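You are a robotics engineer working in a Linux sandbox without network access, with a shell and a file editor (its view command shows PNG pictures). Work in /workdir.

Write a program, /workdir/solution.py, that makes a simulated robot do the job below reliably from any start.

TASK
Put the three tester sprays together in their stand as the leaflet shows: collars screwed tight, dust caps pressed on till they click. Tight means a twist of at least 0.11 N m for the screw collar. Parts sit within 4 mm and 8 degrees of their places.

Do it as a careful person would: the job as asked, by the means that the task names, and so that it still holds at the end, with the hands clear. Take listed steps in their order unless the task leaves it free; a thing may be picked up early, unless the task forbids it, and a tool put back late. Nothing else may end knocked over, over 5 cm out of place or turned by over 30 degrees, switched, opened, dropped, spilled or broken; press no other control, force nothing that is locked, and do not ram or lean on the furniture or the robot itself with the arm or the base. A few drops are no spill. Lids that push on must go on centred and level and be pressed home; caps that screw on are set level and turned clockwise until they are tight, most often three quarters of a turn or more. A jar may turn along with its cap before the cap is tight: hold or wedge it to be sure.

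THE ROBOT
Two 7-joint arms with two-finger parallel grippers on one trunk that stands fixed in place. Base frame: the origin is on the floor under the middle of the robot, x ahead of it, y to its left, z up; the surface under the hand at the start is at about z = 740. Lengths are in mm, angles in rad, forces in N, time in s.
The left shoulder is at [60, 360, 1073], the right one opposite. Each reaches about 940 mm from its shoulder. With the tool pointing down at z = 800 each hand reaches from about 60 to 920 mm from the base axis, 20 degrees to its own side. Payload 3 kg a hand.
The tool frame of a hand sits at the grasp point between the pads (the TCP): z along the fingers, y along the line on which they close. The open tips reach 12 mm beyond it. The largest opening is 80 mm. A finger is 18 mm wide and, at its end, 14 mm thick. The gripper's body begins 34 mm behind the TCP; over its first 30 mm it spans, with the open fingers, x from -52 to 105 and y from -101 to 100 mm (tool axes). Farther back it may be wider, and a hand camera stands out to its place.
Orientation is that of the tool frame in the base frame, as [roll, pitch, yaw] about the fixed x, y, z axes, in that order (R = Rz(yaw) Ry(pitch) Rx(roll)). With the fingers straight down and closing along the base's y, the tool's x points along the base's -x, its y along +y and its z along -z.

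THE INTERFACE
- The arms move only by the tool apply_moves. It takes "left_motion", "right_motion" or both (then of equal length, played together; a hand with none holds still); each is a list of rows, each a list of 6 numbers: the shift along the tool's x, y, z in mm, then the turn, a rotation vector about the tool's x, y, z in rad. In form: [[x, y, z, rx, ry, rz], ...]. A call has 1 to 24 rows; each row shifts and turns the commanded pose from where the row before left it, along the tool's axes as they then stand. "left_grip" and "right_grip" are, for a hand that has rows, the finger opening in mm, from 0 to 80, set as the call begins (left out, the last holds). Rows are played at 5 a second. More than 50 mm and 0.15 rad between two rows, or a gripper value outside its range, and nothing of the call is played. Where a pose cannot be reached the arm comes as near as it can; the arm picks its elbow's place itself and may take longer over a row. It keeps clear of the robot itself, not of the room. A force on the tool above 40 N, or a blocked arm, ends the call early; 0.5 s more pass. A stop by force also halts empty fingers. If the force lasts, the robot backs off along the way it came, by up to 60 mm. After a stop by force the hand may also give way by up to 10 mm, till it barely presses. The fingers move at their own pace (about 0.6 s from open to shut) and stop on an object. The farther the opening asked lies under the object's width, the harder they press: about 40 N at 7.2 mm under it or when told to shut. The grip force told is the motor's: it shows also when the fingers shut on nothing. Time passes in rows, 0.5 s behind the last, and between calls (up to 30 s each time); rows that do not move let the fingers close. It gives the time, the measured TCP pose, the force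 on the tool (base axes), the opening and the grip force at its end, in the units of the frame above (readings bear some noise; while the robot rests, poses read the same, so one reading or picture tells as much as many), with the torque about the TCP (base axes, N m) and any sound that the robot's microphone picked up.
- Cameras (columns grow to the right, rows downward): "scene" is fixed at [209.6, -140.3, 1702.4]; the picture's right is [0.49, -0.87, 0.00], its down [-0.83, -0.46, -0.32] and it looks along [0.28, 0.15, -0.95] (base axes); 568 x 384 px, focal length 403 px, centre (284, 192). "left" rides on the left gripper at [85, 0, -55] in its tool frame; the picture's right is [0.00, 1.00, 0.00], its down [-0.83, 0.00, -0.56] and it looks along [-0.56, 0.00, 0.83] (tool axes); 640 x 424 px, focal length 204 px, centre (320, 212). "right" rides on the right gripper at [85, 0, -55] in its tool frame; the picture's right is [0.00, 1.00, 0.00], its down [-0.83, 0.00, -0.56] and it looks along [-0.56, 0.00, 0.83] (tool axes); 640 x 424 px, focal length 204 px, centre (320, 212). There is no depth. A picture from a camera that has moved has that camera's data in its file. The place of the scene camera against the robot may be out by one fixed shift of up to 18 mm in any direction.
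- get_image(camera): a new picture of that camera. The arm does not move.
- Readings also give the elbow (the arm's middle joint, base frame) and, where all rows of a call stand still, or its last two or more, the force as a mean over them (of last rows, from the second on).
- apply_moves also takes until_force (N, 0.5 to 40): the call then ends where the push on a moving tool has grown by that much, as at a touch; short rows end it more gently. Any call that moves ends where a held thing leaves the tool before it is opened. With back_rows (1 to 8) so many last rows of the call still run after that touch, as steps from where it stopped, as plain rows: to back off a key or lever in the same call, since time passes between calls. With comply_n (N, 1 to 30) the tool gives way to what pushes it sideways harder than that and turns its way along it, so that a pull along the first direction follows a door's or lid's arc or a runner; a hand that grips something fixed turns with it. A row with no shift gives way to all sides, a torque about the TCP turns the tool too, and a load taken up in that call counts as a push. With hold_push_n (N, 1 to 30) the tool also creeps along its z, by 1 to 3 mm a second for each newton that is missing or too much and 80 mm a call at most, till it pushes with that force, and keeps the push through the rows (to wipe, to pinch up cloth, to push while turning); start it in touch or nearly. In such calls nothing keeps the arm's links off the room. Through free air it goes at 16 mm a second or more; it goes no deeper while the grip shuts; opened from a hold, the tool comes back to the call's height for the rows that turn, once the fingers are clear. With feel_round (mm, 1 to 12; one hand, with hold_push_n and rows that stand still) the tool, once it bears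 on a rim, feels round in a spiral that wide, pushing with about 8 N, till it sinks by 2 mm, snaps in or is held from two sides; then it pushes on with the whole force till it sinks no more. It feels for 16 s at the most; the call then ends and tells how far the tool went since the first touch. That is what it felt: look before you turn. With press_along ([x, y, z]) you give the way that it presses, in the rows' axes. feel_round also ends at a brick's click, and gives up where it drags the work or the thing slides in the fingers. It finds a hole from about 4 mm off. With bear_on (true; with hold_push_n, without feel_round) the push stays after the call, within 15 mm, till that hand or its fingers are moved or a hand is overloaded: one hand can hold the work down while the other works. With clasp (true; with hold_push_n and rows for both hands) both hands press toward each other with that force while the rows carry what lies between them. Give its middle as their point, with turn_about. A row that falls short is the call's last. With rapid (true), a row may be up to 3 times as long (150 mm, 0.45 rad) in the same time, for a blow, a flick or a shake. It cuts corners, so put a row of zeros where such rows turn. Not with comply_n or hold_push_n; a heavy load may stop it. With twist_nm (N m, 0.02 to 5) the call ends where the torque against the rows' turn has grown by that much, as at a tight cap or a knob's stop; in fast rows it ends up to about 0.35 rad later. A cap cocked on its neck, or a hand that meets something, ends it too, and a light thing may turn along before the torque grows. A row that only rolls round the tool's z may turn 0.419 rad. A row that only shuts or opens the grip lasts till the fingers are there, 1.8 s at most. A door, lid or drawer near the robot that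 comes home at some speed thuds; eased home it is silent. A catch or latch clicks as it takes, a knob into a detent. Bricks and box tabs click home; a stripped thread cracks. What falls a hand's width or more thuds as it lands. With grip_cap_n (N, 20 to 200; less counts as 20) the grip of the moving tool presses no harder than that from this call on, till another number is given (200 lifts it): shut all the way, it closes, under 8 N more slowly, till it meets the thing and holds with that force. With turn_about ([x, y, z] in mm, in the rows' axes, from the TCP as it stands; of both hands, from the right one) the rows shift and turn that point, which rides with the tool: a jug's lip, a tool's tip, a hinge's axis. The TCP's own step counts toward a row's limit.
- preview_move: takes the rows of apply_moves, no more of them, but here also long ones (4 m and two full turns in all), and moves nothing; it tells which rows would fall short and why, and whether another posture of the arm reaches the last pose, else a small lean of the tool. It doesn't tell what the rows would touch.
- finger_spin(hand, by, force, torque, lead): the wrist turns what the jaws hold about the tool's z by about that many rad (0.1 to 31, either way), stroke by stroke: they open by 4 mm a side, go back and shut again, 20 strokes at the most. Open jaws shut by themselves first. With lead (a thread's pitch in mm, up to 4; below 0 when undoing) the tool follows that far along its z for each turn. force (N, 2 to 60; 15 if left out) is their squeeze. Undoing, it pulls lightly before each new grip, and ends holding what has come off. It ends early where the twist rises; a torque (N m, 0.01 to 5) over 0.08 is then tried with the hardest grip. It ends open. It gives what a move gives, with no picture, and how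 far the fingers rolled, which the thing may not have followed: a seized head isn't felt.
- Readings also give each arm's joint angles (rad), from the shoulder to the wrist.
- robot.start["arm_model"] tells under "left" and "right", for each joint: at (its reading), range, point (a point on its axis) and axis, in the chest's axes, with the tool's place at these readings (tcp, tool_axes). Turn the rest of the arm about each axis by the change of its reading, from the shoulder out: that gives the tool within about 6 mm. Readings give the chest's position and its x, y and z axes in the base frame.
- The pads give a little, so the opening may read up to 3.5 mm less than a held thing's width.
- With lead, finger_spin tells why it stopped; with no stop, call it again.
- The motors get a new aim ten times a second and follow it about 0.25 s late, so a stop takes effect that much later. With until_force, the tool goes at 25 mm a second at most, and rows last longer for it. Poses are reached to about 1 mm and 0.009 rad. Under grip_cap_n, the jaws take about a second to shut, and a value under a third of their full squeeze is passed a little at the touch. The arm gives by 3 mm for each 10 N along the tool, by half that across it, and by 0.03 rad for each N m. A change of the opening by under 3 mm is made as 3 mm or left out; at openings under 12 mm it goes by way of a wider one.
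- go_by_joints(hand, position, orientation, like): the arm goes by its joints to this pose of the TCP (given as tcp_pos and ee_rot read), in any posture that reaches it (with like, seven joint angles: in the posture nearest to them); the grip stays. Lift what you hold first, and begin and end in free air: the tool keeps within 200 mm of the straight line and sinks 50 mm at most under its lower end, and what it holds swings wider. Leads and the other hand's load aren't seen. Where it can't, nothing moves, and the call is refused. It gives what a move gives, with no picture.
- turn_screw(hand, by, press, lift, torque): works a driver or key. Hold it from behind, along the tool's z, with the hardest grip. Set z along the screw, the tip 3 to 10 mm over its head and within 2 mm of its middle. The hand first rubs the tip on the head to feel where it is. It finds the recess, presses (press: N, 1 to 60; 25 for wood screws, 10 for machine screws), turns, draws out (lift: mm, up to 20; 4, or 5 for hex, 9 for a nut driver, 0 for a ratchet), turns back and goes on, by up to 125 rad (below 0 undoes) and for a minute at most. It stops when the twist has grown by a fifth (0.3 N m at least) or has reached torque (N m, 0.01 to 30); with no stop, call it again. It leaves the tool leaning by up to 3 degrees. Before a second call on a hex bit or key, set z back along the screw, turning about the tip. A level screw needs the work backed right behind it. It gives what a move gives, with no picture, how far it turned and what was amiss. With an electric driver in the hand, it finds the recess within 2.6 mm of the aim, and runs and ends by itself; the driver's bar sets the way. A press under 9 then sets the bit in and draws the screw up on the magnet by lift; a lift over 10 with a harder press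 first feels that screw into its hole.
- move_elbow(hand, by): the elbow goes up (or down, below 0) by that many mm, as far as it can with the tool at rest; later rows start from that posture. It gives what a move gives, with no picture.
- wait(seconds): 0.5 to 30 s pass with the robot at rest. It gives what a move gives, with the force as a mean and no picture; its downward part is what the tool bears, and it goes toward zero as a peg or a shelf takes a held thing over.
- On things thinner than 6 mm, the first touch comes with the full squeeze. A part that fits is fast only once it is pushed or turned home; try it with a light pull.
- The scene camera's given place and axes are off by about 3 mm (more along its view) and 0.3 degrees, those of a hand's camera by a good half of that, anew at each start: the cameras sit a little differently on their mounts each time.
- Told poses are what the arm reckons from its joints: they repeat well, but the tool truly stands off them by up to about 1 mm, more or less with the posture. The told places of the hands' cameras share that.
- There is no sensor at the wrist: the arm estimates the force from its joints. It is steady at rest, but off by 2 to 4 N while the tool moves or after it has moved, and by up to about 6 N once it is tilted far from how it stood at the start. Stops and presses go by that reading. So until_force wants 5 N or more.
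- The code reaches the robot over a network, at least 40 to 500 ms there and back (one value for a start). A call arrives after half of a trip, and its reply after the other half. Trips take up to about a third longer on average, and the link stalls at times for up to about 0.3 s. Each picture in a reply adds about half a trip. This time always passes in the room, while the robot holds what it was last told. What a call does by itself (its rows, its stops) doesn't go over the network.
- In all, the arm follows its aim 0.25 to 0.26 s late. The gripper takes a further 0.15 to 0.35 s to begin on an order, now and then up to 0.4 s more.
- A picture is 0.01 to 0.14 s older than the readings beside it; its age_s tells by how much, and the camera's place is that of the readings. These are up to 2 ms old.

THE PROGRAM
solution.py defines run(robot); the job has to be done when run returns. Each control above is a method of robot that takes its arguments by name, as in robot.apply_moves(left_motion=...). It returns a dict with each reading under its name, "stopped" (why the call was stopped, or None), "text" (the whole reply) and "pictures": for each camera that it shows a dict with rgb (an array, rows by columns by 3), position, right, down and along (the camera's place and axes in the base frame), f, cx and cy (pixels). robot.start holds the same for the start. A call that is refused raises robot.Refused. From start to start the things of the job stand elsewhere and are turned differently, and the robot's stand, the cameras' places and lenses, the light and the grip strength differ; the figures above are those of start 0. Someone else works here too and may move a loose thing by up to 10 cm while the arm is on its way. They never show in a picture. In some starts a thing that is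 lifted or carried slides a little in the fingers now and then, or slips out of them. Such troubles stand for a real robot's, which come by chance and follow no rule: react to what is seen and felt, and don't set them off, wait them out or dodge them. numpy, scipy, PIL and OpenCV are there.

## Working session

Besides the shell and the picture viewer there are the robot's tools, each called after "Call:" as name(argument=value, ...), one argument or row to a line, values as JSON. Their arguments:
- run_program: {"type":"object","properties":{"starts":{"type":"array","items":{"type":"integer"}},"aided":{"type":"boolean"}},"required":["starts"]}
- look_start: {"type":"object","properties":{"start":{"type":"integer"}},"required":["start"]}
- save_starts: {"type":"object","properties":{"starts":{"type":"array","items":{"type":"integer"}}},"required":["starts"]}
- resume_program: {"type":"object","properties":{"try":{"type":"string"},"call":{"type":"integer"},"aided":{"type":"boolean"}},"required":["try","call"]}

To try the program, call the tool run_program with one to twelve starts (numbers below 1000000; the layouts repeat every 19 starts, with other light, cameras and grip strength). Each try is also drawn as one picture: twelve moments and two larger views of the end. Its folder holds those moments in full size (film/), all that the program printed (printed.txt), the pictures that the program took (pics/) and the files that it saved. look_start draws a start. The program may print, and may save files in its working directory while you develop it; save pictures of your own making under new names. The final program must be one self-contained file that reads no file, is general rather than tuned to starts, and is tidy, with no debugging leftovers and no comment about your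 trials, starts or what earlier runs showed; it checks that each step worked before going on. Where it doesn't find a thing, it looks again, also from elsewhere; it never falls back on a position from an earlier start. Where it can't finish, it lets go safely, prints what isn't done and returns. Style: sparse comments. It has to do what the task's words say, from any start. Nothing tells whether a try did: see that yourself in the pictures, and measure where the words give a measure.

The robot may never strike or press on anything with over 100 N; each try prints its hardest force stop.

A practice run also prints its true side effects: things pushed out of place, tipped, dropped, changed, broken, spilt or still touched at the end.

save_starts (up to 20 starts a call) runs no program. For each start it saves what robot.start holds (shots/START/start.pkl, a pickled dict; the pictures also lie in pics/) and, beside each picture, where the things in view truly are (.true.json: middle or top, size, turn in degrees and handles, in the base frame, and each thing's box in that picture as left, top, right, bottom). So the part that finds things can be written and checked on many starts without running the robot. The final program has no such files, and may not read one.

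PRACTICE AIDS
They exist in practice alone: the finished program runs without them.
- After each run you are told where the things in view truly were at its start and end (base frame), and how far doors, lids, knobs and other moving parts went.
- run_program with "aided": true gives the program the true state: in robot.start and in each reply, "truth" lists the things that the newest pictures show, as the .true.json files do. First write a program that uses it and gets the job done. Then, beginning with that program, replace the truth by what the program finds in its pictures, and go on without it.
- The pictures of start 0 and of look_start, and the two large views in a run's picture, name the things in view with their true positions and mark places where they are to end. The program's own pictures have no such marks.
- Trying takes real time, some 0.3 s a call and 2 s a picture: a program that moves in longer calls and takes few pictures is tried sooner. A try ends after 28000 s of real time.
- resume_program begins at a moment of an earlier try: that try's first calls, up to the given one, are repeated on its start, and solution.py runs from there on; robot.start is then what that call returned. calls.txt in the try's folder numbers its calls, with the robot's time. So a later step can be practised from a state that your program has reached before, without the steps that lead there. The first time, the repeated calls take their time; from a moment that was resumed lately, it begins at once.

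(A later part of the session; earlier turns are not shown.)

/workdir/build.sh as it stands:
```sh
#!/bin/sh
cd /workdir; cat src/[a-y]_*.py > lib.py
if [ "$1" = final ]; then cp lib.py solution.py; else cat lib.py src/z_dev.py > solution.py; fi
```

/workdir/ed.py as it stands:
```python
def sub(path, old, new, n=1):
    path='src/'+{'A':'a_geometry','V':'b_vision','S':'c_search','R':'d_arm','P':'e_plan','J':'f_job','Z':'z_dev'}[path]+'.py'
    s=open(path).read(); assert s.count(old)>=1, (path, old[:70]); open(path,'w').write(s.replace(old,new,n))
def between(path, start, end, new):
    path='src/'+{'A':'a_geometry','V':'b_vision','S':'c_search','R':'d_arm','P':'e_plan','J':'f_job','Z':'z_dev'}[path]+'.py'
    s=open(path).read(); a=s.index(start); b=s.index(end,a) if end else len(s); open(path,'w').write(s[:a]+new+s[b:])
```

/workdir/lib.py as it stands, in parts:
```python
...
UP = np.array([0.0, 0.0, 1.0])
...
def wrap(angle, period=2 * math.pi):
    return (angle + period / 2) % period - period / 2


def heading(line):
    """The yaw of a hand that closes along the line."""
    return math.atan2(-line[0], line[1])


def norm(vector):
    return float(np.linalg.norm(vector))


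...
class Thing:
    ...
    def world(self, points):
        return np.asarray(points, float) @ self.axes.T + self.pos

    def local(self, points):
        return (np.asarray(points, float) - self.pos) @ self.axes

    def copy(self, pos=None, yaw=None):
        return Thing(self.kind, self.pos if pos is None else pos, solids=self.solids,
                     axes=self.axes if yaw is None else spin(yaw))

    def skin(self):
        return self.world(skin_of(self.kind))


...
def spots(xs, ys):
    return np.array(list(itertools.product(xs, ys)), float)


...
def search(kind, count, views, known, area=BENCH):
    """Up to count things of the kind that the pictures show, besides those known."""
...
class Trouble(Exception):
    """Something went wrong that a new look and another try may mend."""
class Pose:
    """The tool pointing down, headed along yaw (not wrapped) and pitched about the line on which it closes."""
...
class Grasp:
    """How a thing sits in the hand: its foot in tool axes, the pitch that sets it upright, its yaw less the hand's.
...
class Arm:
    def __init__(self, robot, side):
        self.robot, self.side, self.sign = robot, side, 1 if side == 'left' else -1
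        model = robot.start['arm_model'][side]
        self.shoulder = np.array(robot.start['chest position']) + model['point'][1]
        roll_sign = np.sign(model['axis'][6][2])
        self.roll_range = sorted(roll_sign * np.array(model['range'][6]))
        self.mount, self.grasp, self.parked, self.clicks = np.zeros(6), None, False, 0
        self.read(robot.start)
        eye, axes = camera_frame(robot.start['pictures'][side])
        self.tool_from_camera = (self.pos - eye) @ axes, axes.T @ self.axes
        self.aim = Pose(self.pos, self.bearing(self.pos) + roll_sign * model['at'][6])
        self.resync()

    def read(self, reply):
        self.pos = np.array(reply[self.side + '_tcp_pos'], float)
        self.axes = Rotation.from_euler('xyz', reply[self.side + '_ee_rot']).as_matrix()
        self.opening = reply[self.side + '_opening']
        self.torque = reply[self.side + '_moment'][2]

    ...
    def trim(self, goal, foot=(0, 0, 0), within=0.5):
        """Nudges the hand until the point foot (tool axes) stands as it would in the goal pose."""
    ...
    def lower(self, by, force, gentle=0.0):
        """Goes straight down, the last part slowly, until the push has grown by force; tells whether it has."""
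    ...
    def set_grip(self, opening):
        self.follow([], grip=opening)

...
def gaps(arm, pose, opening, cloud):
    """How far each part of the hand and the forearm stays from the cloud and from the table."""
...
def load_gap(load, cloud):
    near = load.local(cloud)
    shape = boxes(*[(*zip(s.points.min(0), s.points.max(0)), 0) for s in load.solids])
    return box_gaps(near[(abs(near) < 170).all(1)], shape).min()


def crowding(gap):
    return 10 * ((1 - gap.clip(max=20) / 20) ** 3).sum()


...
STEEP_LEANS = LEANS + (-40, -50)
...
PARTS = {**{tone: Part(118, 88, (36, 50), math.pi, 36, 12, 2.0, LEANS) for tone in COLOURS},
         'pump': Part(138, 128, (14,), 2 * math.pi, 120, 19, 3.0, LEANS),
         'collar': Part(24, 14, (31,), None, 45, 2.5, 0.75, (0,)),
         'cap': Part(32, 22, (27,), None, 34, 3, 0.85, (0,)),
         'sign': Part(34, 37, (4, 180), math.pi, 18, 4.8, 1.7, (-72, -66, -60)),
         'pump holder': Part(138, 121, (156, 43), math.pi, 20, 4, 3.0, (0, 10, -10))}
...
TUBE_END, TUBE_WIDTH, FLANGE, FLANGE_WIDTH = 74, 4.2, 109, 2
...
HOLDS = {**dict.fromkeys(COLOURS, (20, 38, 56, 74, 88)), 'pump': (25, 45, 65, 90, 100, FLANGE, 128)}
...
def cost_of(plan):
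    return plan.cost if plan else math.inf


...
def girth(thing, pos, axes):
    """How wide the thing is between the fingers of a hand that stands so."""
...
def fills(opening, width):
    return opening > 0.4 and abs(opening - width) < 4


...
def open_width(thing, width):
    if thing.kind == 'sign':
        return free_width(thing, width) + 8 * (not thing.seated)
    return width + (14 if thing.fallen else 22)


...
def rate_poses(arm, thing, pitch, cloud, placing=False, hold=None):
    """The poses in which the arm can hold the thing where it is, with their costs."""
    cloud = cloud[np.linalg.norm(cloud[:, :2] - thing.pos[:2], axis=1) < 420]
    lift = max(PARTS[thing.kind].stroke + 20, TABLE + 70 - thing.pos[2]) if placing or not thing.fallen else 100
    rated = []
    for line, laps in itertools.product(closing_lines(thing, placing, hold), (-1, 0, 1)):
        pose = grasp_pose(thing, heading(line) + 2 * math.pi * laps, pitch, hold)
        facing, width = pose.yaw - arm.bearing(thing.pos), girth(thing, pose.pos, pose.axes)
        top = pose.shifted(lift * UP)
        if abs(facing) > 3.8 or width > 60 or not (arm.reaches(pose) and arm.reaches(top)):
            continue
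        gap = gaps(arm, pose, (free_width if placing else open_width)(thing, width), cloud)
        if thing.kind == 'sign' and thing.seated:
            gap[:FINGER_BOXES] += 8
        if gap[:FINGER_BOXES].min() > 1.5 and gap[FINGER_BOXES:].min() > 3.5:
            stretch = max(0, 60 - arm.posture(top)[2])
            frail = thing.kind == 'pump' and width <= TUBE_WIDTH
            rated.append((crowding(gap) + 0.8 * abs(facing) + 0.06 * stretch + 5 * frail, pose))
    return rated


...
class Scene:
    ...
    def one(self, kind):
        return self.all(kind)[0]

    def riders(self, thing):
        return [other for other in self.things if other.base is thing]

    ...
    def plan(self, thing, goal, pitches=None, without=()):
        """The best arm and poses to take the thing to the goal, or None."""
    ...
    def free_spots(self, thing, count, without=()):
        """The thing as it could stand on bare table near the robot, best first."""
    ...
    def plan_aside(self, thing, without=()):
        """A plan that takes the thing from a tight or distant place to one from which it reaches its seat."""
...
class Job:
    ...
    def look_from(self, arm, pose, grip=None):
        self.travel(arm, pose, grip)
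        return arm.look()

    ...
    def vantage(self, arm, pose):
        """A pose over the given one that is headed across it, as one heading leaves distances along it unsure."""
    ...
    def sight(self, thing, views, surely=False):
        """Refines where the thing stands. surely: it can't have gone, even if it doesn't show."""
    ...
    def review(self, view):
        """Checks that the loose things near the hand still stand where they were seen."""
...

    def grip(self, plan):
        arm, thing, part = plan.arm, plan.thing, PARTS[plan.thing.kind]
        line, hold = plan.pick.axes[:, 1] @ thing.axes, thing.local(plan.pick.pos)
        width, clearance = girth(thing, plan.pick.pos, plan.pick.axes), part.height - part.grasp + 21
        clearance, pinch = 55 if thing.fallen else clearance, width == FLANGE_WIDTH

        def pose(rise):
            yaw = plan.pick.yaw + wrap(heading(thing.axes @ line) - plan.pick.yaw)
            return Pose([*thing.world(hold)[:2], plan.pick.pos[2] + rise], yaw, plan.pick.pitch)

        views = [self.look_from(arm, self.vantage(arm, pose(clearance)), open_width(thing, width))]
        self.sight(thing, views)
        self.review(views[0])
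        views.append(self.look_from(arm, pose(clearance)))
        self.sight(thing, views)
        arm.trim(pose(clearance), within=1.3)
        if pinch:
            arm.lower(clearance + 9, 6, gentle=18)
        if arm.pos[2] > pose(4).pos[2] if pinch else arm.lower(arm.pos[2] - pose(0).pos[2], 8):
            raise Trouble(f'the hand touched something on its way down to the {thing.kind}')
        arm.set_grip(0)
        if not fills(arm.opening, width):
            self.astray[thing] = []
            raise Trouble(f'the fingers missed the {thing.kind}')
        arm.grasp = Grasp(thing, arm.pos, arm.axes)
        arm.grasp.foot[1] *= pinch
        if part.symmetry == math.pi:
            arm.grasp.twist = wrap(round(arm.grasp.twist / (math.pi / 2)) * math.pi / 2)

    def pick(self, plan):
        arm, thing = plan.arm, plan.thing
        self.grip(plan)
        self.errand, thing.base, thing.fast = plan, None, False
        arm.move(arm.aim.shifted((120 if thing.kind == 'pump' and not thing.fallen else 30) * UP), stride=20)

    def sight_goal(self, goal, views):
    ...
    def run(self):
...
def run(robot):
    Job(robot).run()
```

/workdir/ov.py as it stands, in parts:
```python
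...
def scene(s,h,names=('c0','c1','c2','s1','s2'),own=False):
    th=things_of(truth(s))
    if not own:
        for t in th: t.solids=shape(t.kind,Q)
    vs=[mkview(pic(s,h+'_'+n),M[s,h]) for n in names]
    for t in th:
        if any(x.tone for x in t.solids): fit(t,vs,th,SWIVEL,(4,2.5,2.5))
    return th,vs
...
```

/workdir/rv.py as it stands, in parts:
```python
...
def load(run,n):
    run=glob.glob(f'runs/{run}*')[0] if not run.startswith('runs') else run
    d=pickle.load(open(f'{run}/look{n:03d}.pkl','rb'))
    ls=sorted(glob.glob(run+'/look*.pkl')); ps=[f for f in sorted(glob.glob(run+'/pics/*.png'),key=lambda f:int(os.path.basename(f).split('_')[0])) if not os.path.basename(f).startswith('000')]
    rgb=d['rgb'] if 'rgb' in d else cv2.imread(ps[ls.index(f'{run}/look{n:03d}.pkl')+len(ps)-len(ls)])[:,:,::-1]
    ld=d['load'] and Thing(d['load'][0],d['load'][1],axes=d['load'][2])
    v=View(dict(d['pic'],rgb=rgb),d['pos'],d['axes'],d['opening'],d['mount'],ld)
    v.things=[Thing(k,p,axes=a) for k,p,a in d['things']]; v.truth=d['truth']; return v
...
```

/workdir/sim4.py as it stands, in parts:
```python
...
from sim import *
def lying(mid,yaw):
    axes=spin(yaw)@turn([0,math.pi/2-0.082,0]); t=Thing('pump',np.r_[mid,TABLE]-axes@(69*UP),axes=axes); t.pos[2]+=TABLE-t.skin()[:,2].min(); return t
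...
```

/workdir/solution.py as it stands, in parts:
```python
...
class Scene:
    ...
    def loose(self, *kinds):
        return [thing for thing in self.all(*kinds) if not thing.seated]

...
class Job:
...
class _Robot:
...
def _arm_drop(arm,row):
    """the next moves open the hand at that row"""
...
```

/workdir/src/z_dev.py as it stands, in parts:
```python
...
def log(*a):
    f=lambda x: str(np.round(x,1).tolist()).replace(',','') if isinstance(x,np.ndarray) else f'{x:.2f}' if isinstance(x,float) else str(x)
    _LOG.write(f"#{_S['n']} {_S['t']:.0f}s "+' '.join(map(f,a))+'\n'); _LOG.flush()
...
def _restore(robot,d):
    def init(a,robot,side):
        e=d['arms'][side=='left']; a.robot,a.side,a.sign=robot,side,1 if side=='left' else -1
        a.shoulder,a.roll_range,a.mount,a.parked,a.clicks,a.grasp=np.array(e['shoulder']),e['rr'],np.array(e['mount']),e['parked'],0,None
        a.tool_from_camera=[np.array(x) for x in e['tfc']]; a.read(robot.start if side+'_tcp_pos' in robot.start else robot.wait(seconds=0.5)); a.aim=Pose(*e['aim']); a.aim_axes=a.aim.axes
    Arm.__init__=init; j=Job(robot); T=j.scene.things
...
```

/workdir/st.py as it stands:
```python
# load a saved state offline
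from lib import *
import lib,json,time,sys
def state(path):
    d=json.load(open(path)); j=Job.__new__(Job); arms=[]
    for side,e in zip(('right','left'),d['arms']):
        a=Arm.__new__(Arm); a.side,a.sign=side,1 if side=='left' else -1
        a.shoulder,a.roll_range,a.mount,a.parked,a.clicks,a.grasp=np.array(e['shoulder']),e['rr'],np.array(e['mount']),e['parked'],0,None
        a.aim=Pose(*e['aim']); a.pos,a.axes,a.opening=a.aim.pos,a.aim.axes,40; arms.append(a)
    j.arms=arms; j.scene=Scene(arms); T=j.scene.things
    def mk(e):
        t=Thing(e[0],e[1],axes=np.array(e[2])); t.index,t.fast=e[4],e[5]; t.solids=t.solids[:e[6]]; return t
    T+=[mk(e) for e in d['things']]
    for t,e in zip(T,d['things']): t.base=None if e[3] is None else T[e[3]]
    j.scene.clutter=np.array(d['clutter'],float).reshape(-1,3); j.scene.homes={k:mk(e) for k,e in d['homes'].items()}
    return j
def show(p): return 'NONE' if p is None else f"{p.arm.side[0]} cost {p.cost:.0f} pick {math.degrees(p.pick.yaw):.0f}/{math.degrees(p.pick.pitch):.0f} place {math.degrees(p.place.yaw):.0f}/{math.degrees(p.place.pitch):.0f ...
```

```bash
cd /workdir && export OMP_NUM_THREADS=1; cp bak/src047/c_search.py src/c_search.py; PYTHONPATH=. python3 - <<'E'
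from ed import *
between('J','    def grip(self, plan):','    def pick(self','''    def grip(self, plan):
        arm, thing, part = plan.arm, plan.thing, PARTS[plan.thing.kind]
        line, hold = plan.pick.axes[:, 1] @ thing.axes, thing.local(plan.pick.pos)
        width = girth(thing, plan.pick.pos, plan.pick.axes)
        clearance = 55 if thing.fallen else part.height - part.grasp + 21

        def pose(rise):
            yaw = plan.pick.yaw + wrap(heading(thing.axes @ line) - plan.pick.yaw)
            return Pose([*thing.world(hold)[:2], plan.pick.pos[2] + rise], yaw, plan.pick.pitch)

        arm.misses += [plan.pick] * thing.fallen
        views = [self.look_from(arm, self.vantage(arm, pose(clearance)), open_width(thing, width))]
        self.sight(thing, views)
        self.review(views[0])
        views.append(self.look_from(arm, pose(clearance)))
        self.sight(thing, views)
        arm.trim(pose(clearance), within=1.3)
        if width == FLANGE_WIDTH:
            arm.lower(clearance + 9, 6, gentle=18)
            early = arm.pos[2] > pose(4).pos[2]
        else:
            early = arm.lower(arm.pos[2] - pose(0).pos[2], 8)
        if early:
            raise Trouble(f'the hand was held up on its way down to the {thing.kind}')
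        arm.set_grip(0)
        if not fills(arm.opening, width):
            self.astray[thing] = []
            raise Trouble(f'the fingers missed the {thing.kind}')
        arm.grasp, arm.misses = Grasp(thing, arm.pos, arm.axes), []
        if arm.grasp.endwise is None:
            arm.grasp.foot[1] = 0
        if part.symmetry == math.pi:
            arm.grasp.twist = wrap(round(arm.grasp.twist / (math.pi / 2)) * math.pi / 2)

''')
sub('J','[plan.pick] * thing.fallen','[plan.pick] if thing.fallen else []')
sub('R','''        self.read(robot.start)
''','''        # The poses in which the hand has failed to take a fallen thing since its last success.
        self.misses = []
        self.read(robot.start)
''')
sub('P','''            rated.append((crowding(gap) + 0.8 * abs(facing) + 0.06 * stretch + 5 * frail, pose))
''','''            misses = sum(norm(miss.pos - pose.pos) + 50 * norm(miss.axes - pose.axes) < 15 for miss in arm.misses)
            rated.append((crowding(gap) + 0.8 * abs(facing) + 0.06 * stretch + 5 * frail + 6 * misses, pose))
''')
sub('Z',"a.tool_from_camera=[","a.misses=[]; a.tool_from_camera=[")
E
sed -i 's/a.aim=Pose(\*e\[.aim.\]); a.pos/a.misses=[]; &/' st.py; grep -n misses st.py | wc -l
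python3 - <<'E'
s=open('/workdir/sim4.py').read()
s=s.replace("class_=Sim; t=k.scene.things[i]; st","class_=Sim; [setattr(a,'misses',[]) for a in k.arms]; t=k.scene.things[i]; st")
open('/workdir/sim4.py','w').write(s)
E
grep -c misses sim4.py; ./build.sh; cp bad4_047.pkl bad4.pkl; nohup python3 sim4.py bad > sim4.out 2> sim4.err &
sleep 420; cd /workdir; cat sim4.out | cut -c1-1800; cut -d' ' -f1,2 sim4.err | sort | uniq -c
```

```text
1
0
      2 
     24  
      2 """
      2 AttributeError: 'Arm'
     61 False seat
      1 The above
      2 Traceback (most
      1 multiprocessing.pool.RemoteTraceback: 
```

```bash
cd /workdir && export OMP_NUM_THREADS=1; grep -n "def solve" -A2 sim4.py | cut -c1-200; sed -i 's/^def lying/Arm.misses=[]\ndef lying/' sim4.py; cp bad4_047.pkl bad4.pkl; nohup python3 sim4.py bad > sim4.out 2> sim4.err &
sleep 30; cd /workdir; for i in $(seq 50); do [ -s sim4.out ] && break; sleep 10; done; cat sim4.out | cut -c1-1800; cut -d' ' -f1,2 sim4.err | sort | uniq -c
```

```text
21:def solve(c):
22-    run,k,i=c; k=copy.deepcopy(k); k.__class__=Sim; t=k.scene.things[i]; st=k.scene.one('stand'); p=st.local(t.world(109*UP)); d=t.axes[:,2]@st.axes; t0=time.time()
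23-    sc=k.scene; plan=sc.plan_aside(t); ok=bool(plan) or bool(sc.plan(t,sc.open_seats('pump')[0])); how='seat' if not plan or plan.goal.seated else 'lay'
285 cases 84 failed max t 9
3:32[-46,119]@48 11:32[87,83]@17 17:33[-225,47]@101 22:33[-7,86]@3 23:33[-123,116]@163 24:33[-135,-109]@-98 25:33[-114,76]@-150 28:33[-159,149]@137 29:33[-124,134]@128 40:34[-32,114]@31 41:34[-55,76]@-133 44:34[-80,139]@129 45:35[-165,38]@106 56:35[31,69]@-11 65:36[-148,114]@147 66:36[66,139]@25 67:36[-211,50]@93 69:36[-91,126]@67 70:36[97,97]@17 71:36[42,126]@35 72:36[-177,135]@138 74:36[27,77]@-25 80:37[-166,93]@-179 85:37[-54,87]@-9 86:37[-31,70]@170 87:37[43,60]@-8 88:37[-32,89]@18 98:38[90,-161]@-97 109:39[31,105]@-21 112:39[-6,136]@51 113:39[-46,117]@142 115:39[86,112]@28 116:39[8,108]@150 117:39[33,135]@0 118:39[-114,145]@84 119:39[-18,60]@178 120:40[-111,138]@128 128:40[-132,137]@127 130:40[38,117]@26 131:40[-46,130]@42 132:40[-99,59]@176 137:41[25,71]@9 147:41[-311,195]@149 148:41[-65,120]@30 149:41[-74,148]@158 152:42[-43,68]@-9 163:42[-117,109]@170 191:44[-44,123]@-156 192:44[41,81]@7 200:45[-147,103]@161 201:45[24,119]@40 202:45[-207,112]@48 203:45[-107,74]@-176 204:45[77,75]@-6 205:45[-189,106]@166 206:45[-18,110]@-38 208:45[-154,162]@117 212:46[-84,198]@96 214:46[-27,81]@-1 215:46[-9,117]@3 216:46[-2,121]@-5 217:46[-84,113]@157 218:46[-132,116]@154 219:46[-38,108]@5 221:46[-27,122]@-14 222:46[24,67]@-12 223:46[-99,187]@82 224:46[94,85]@1 225:47[-43,125]@27 229:47[-219,96]@77 230:47[-240,166]@-167 231:47[-10,96]@3 232:47[3,128]@37 234:47[-130,151]@111 235:47[-131,82]@-86 236:47[59,119]@38 237:47[23,157]@58 238:47[-28,90]@12 239:47[-19,146]@40 247:48[-47,136]@128 252:48[-138,32]@-129 255:49[140,-48]@-88 272:50[-140,98]@166 283:50[-20,72]@-21
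     84 False seat
     40 True lay
     25 True room
```

```bash
cd /workdir && export OMP_NUM_THREADS=1; cat > sim6.py <<'E'
from sim4 import *
def f(a):
    n,(run,k,i)=a; sc=k.scene; t=sc.things[i]; h=sc.one('pump holder'); along=[h,*sc.riders(h)]
    def np_(w):
        cloud=sc.cloud([t,*w]); return [(round(c),hold,p) for arm,p,hold in itertools.product(sc.arms,STEEP_LEANS,HOLDS['pump']) for c,_ in rate_poses(arm,t,math.radians(p),cloud,hold=hold)]
    a,b=np_([]),np_(along); fr=sc.plan_aside(t,along)
    return f"{n} {run[-2:]} picks {len(a)} {min(a,default='')} w/o holder {len(b)} {min(b,default='')} freed {cost_of(fr):.0f} d {norm(t.pos-h.pos):.0f} spots {len(sc.free_spots(t,4))}"
if __name__=='__main__':
    C=pickle.load(open('cases4.pkl','rb')); import re
    bad={int(x) for x in re.findall(r'(\d+):\d\d\[',open('sim4.out').read())}-set(pickle.load(open('bad5.pkl','rb')))
    print('\n'.join(mp.Pool(2).map(f,[(i,C[i]) for i in sorted(bad)],1)))
E
python3 sim6.py
```

```text
17 33 picks 0  w/o holder 156 (0, 90, -20) freed 22 d 84 spots 4
22 33 picks 0  w/o holder 0  freed inf d 85 spots 4
23 33 picks 0  w/o holder 3 (5, 109, 10) freed 6 d 168 spots 4
24 33 picks 0  w/o holder 25 (2, 90, -10) freed 3 d 58 spots 4
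25 33 picks 0  w/o holder 2 (10, 109, 10) freed 11 d 191 spots 4
28 33 picks 0  w/o holder 4 (7, 109, -40) freed 10 d 111 spots 4
29 33 picks 0  w/o holder 2 (12, 45, 10) freed 13 d 121 spots 4
40 34 picks 0  w/o holder 0  freed inf d 74 spots 4
45 35 picks 0  w/o holder 32 (0, 128, -10) freed 20 d 112 spots 4
65 36 picks 0  w/o holder 2 (14, 65, 0) freed 14 d 126 spots 4
67 36 picks 0  w/o holder 36 (0, 128, 0) freed 23 d 66 spots 4
72 36 picks 0  w/o holder 8 (5, 109, 28) freed 8 d 98 spots 4
80 37 picks 0  w/o holder 4 (6, 109, 10) freed 41 d 170 spots 4
120 40 picks 0  w/o holder 0  freed inf d 131 spots 4
147 41 picks 0  w/o holder 4 (8, 25, -40) freed 14 d 112 spots 4
148 41 picks 0  w/o holder 1 (15, 25, -50) freed 20 d 60 spots 4
200 45 picks 0  w/o holder 12 (5, 90, 0) freed 5 d 144 spots 3
202 45 picks 0  w/o holder 56 (1, 90, -10) freed 1 d 105 spots 3
205 45 picks 0  w/o holder 52 (3, 90, -10) freed 4 d 116 spots 3
208 45 picks 0  w/o holder 6 (5, 90, -28) freed 8 d 92 spots 3
223 46 picks 0  w/o holder 0  freed inf d 85 spots 4
225 47 picks 0  w/o holder 0  freed inf d 31 spots 4
229 47 picks 0  w/o holder 69 (0, 90, 0) freed 0 d 110 spots 4
230 47 picks 0  w/o holder 6 (5, 109, 28) freed 8 d 124 spots 4
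231 47 picks 0  w/o holder 0  freed inf d 55 spots 4
234 47 picks 0  w/o holder 2 (12, 100, -28) freed 15 d 82 spots 4
235 47 picks 0  w/o holder 22 (3, 90, -10) freed 4 d 123 spots 4
252 48 picks 0  w/o holder 12 (6, 128, -40) freed 31 d 168 spots 4
```

```bash
cd /workdir && export OMP_NUM_THREADS=1; cat > sim7.py <<'E'
from sim4 import *
def f(a):
    n,(run,k,i)=a; self=k.scene; thing=self.things[i]; holder=self.one('pump holder'); along=[holder,*self.riders(holder)]
    freed=self.plan_aside(thing,along); others=self.cloud(along,[freed.goal]); c=collections.Counter(); best=99
    here=self.cloud(along); pk=[min([round(c) for c,_ in rate_poses(arm,holder,math.radians(p),here)],default=None) for arm in self.arms for p in (0,10,-10)]
    for shift in sorted(spots(range(-300, 121, 20), range(-440, 201, 20)), key=norm):
        spot = holder.copy(holder.pos + [*shift, 0])
        if load_gap(spot, others) < 12: c['load']+=1; continue
        if norm(spot.pos - freed.goal.pos) < 190: c['goal']+=1; continue
        filled = np.vstack([spot.skin(), spot.skin() + 30 * UP])
        if gaps(freed.arm, freed.pick, 55, filled).min() <= 14: c['pick']+=1; continue
        c['plan']+=1; best=min(best,cost_of(self.plan(holder,spot)))
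    return f"{n} {run[-2:]} {dict(c)} best {best:.0f} picks {pk} riders {len(along)-1} holder {holder.pos[:2].round()} goal {freed.goal.pos[:2].round()}"
if __name__=='__main__':
    C=pickle.load(open('cases4.pkl','rb'))
    print('\n'.join(mp.Pool(2).map(f,[(i,C[i]) for i in (17,23,24,28,45,65,67,147,200,202,205,229,230,235,252)],1)))
E
python3 sim7.py
```

```text
17 33 {'load': 715, 'goal': 1, 'pick': 10} best 99 picks [2, 0, 2, 0, 0, 0] riders 2 holder [677. 108.] goal [669.  12.]
23 33 {'load': 711, 'pick': 5, 'plan': 10} best 99 picks [None, None, None, None, None, None] riders 1 holder [677. 108.] goal [489.  96.]
24 33 {'load': 716, 'plan': 10} best 99 picks [None, None, None, None, None, None] riders 1 holder [677. 108.] goal [659. 121.]
28 33 {'load': 713, 'pick': 3, 'plan': 10} best 99 picks [None, None, None, None, None, None] riders 0 holder [677. 108.] goal [505.  72.]
45 35 {'goal': 10, 'load': 688, 'pick': 28} best 99 picks [None, None, None, 0, 0, 0] riders 2 holder [695. 322.] goal [709. 180.]
65 36 {'pick': 9, 'load': 666, 'plan': 51} best 99 picks [None, None, None, None, None, None] riders 1 holder [719. 192.] goal [462. -76.]
67 36 {'load': 677, 'plan': 42, 'goal': 7} best 99 picks [None, None, None, None, None, None] riders 1 holder [719. 192.] goal [737.  24.]
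147 41 {'goal': 8, 'load': 708, 'pick': 10} best 99 picks [None, None, None, 0, 0, 0] riders 0 holder [742. 208.] goal [614. 284.]
200 45 {'load': 670, 'pick': 8, 'plan': 34, 'goal': 14} best 99 picks [None, None, None, None, None, None] riders 1 holder [674. 291.] goal [ 528. -146.]
202 45 {'load': 686, 'pick': 5, 'plan': 31, 'goal': 4} best 99 picks [None, None, None, None, None, None] riders 1 holder [674. 291.] goal [465. -68.]
205 45 {'load': 677, 'pick': 10, 'plan': 23, 'goal': 16} best 99 picks [None, None, None, None, None, None] riders 0 holder [674. 291.] goal [ 536. -148.]
229 47 {'load': 678, 'pick': 2, 'goal': 1, 'plan': 45} best 99 picks [None, None, None, 0, 0, 2] riders 2 holder [776. 177.] goal [479. 153.]
230 47 {'pick': 12, 'load': 669, 'plan': 45} best 99 picks [None, None, None, 0, 0, 2] riders 1 holder [776. 177.] goal [473.   1.]
235 47 {'load': 669, 'pick': 8, 'goal': 4, 'plan': 45} best 99 picks [None, None, None, 0, 0, 2] riders 0 holder [776. 177.] goal [615.  78.]
252 48 {'pick': 22, 'load': 681, 'goal': 23} best 99 picks [None, 2, 4, 0, 0, 0] riders 0 holder [647. 187.] goal [ 615. -109.]
```

```bash
cd /workdir && python3 - <<'E'
import glob,re,collections,os
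c=collections.Counter(); n=collections.Counter(); ev=[]
for f in sorted(glob.glob('runs/*/log.txt')):
    L=open(f).read()
    if 'DROP ' in L or 'EXP' in L: continue
    k=None
    for l in L.split('\n'):
        m=re.search(r'PICK (\S+( holder)?)',l)
        if m: k=m.group(1); k='bottle' if k in('purple','green','orange') else k; n[k]+=1
        if 'left the tool' in l and 'TROUBLE' not in l: c[k]+=1; ev.append((f[5:-8],k))
print(n,c); print(ev)
E
for f in runs/04[2-7]_*/printed.txt; do c=$(grep -c "left the" $f); [ $c -gt 0 ] && echo -n "${f:5:11}:$c "; done
```

```text
Counter({'bottle': 291, 'collar': 255, 'pump': 225, 'cap': 222, 'sign': 75, 'pump holder': 25}) Counter({'bottle': 17, 'sign': 3, 'pump': 2, 'pump holder': 2, 'cap': 1})
[('020_start10', 'bottle'), ('020_start8', 'bottle'), ('020_start8', 'bottle'), ('020_start9', 'sign'), ('022_start19', 'pump'), ('022_start8', 'bottle'), ('023_start36', 'bottle'), ('023_start36', 'sign'), ('023_start37', 'bottle'), ('023_start37', 'bottle'), ('023_start40', 'sign'), ('024_start37', 'pump'), ('024_start40', 'bottle'), ('030_start18', 'bottle'), ('034_start49', 'bottle'), ('034_start49', 'bottle'), ('034_start49', 'bottle'), ('035_start49', 'bottle'), ('035_start51', 'bottle'), ('035_start53', 'bottle'), ('035_start55', 'pump holder'), ('035_start58', 'bottle'), ('039_start61', 'bottle'), ('039_start71', 'cap'), ('043_start74', 'pump holder')]
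042_start72:3 042_start79:2 043_start74:1 045_start82:3 045_start88:1 045_start91:1 047_start10:1 047_start98:1 
```

```bash
cd /workdir && for r in 020_start9 023_start36 023_start40; do echo == $r; grep -n "PICK sign" -A40 runs/$r/log.txt | grep -E "PICK|left the|TROUB|grip': 0|END|locate sign" | cut -c1-200 | head -9; cat runs/$r/printed.txt | tail -3 | cut -c1-150; done; for r in $(grep -l "PICK sign" runs/*/log.txt); do echo ${r:5:3}; done | uniq -c | tr '\n' ' '
```

```text
== 020_start9
345:#419 818s PICK sign right cost 14 at [575. -45. 750.] yaw -108 pitch -72 to [670.   9. 750.] seat real 2722
348-#422 825s   locate sign 1 True n 120 sh 1.00 d [2.5 1.3] -0.1 at [577.8 -43.7 750.0] TRUE[-1.8 -1.3 0.0] dyaw -0.1 tilt 0
349-#424 827s   locate sign 2 True n 209 sh 1.00 d [0.0 -0.0] -0.0 at [577.9 -43.7 750.0] TRUE[-1.9 -1.3 0.0] dyaw -0.0 tilt 0
351-#428 833s     r 1 {'grip': 0.0} [549.6 -128.3 787.4] yaw 1.267 F [-1.3 2.7 1.3] Mz -0.22 op 3.60 
352-#429 834s     r 2 {} [549.5 -128.6 816.8] yaw 1.262 F [-0.4 3.1 1.3] Mz -0.33 op 0.00 stopped in row 2 (right hand): the held thing left the tool; the commanded pose is now the measured one
353-#429 834s TROUBLE in pick the right arm was stopped: stopped in row 2 (right hand): the held thing left the tool; the commanded pose is now the measured one
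365-#444 863s   locate sign 6 True n 615 sh 0.85 d [-2.6 -2.4] 0.1 at [575.2 -46.1 750.0] TRUE[0.8 0.1 0.0] dyaw -0.2 tilt 0
366:#444 863s PICK sign right cost 15 at [575. -46. 750.] yaw -108 pitch -72 to [671.   9. 750.] seat real 2813
368-#447 874s   locate sign 1 True n 120 sh 1.00 d [2.7 1.4] -0.0 at [578.0 -44.7 750.0] TRUE[-2.0 -1.3 0.0] dyaw -0.1 tilt 0
Trouble: the right arm was stopped: stopped in row 2 (right hand): the held thing left the tool; the commanded pose is now the measured one.
Trouble: the sign is not where it was.
Not done: 1 x sign
== 023_start36
524:#584 1390s PICK sign right cost 14 at [605.  -4. 750.] yaw -100 pitch -72 to [698.  23. 750.] seat real 2388
526-#586 1394s   locate sign 1 True n 55 sh 0.64 0.66 d [0.3 -0.3] -0.1 at [605.3 -4.1 750.0] 
527-#588 1399s   locate sign 2 True n 147 sh 0.71 0.78 d [0.0 -0.3] 0.0 at [605.3 -4.4 750.0] 
529-#592 1405s     r 1 {'grip': 0.0} [589.3 -92.4 786.9] yaw 1.393 F [-0.5 2.4 2.8] Mz -0.12 op 3.50 
536-#598 1414s     r 3 {} [700.2 -67.2 805.1] yaw 1.574 F [-2.0 3.2 1.6] Mz -0.19 op 0.00 stopped in row 3 (right hand): the held thing left the tool; the commanded pose is now the measured one
537-#598 1414s TROUBLE in sink the right arm was stopped: stopped in row 3 (right hand): the held thing left the tool; the commanded pose is now the measured one
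538-#598 1414s TROUBLE in place the right arm was stopped: stopped in row 3 (right hand): the held thing left the tool; the commanded pose is now the measured one
550-#614 1443s   locate sign 6 True n 631 sh 0.93 0.86 d [91.9 26.3] -168.7 at [697.2 22.0 750.0] 
552-#616 1447s   locate sign 1 True n 120 sh 1.00 1.00 d [1.5 0.9] 0.0 at [698.7 22.9 750.0] 
Trouble: the left arm fell short.
Trouble: the right arm was stopped: stopped in row 3 (right hand): the held thing left the tool; the commanded pose is now the measured one.
All parts are in place.
== 023_start40
409:#595 1140s PICK sign right cost 12 at [521. -18. 750.] yaw -92 pitch -72 to [628. -71. 750.] seat real 2083
411-#597 1143s   locate sign 1 True n 81 sh 0.96 0.97 d [0.7 0.3] -0.1 at [521.4 -17.7 750.0] 
412-#599 1149s   locate sign 2 True n 192 sh 0.94 0.98 d [1.1 2.1] 0.0 at [522.5 -15.6 750.0] 
414-#603 1154s     r 1 {'grip': 0.0} [519.1 -104.9 786.3] yaw 1.529 F [0.6 2.1 3.4] Mz -0.43 op 3.40 
415-#604 1156s     r 2 {} [518.4 -104.9 816.5] yaw 1.529 F [1.0 2.9 2.0] Mz -0.51 op 0.00 stopped in row 2 (right hand): the held thing left the tool; the commanded pose is now the measured one
416-#604 1156s TROUBLE in pick the right arm was stopped: stopped in row 2 (right hand): the held thing left the tool; the commanded pose is now the measured one
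428-#620 1185s   locate sign 6 False n 259 sh 0.36 0.32 d [0.0 0.0] 0.0 at [522.5 -15.6 750.0] 
429:#620 1185s PICK sign right cost 13 at [521. -20. 750.] yaw -92 pitch -72 to [627. -71. 750.] seat real 2146
431-#623 1196s   locate sign 1 True n 76 sh 0.87 0.88 d [0.9 0.1] -0.1 at [521.7 -19.9 750.0] 
Trouble: the purple has left the hand.
Trouble: the right arm was stopped: stopped in row 2 (right hand): the held thing left the tool; the commanded pose is now the measured one.
All parts are in place.
      9 020      10 022       9 023       4 024       8 034      12 035       1 037       1 038      12 039 
```

```bash
cd /workdir && cat > exp_pdrop.py <<'E'
def run(robot):
    robot=_Robot(robot); job=_S['job']=Job(robot); sc=job.scene
    rng=np.random.default_rng(int(abs(robot.start['left_tcp_pos'][0]*1000+robot.start['pictures']['left']['rgb'].sum())))
    grip,step=job.grip,job.step; dropped=[]
    def g(plan):
        log('EXP grip',plan.thing.kind,'fallen',bool(plan.thing.fallen),'width',girth(plan.thing,plan.pick.pos,plan.pick.axes)); grip(plan)
        if plan.thing.kind=='pump' and plan.thing not in dropped: dropped.append(plan.thing); _arm_drop(plan.arm,int(rng.integers(7,22)))
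    def s():
        if not sc.loose('pump'): return False
        try: return step()
        except Trouble as t:
            if 'no way to take the pump' not in str(t): raise
            for p in sc.loose('pump'):
                if p.fallen: log('EXP GIVE UP',sc.one('stand').local(p.world(109*UP)),p.axes[:,2]@sc.one('stand').axes*10); p.base=sc.one('stand'); return True
            raise
    job.grip,job.step=g,s
    globals()['REPEATS']=5
    try: job.run()
    except Exception: log(_tb.format_exc())
    log('END real %.0f'%(_time.time()-_S['t0']))
import builtins as _b
print=lambda *a: log('PRINT',*a)
E
./build.sh; cat exp_pdrop.py >> solution.py; python3 -c "import solution"
```

```text
(no output)
```

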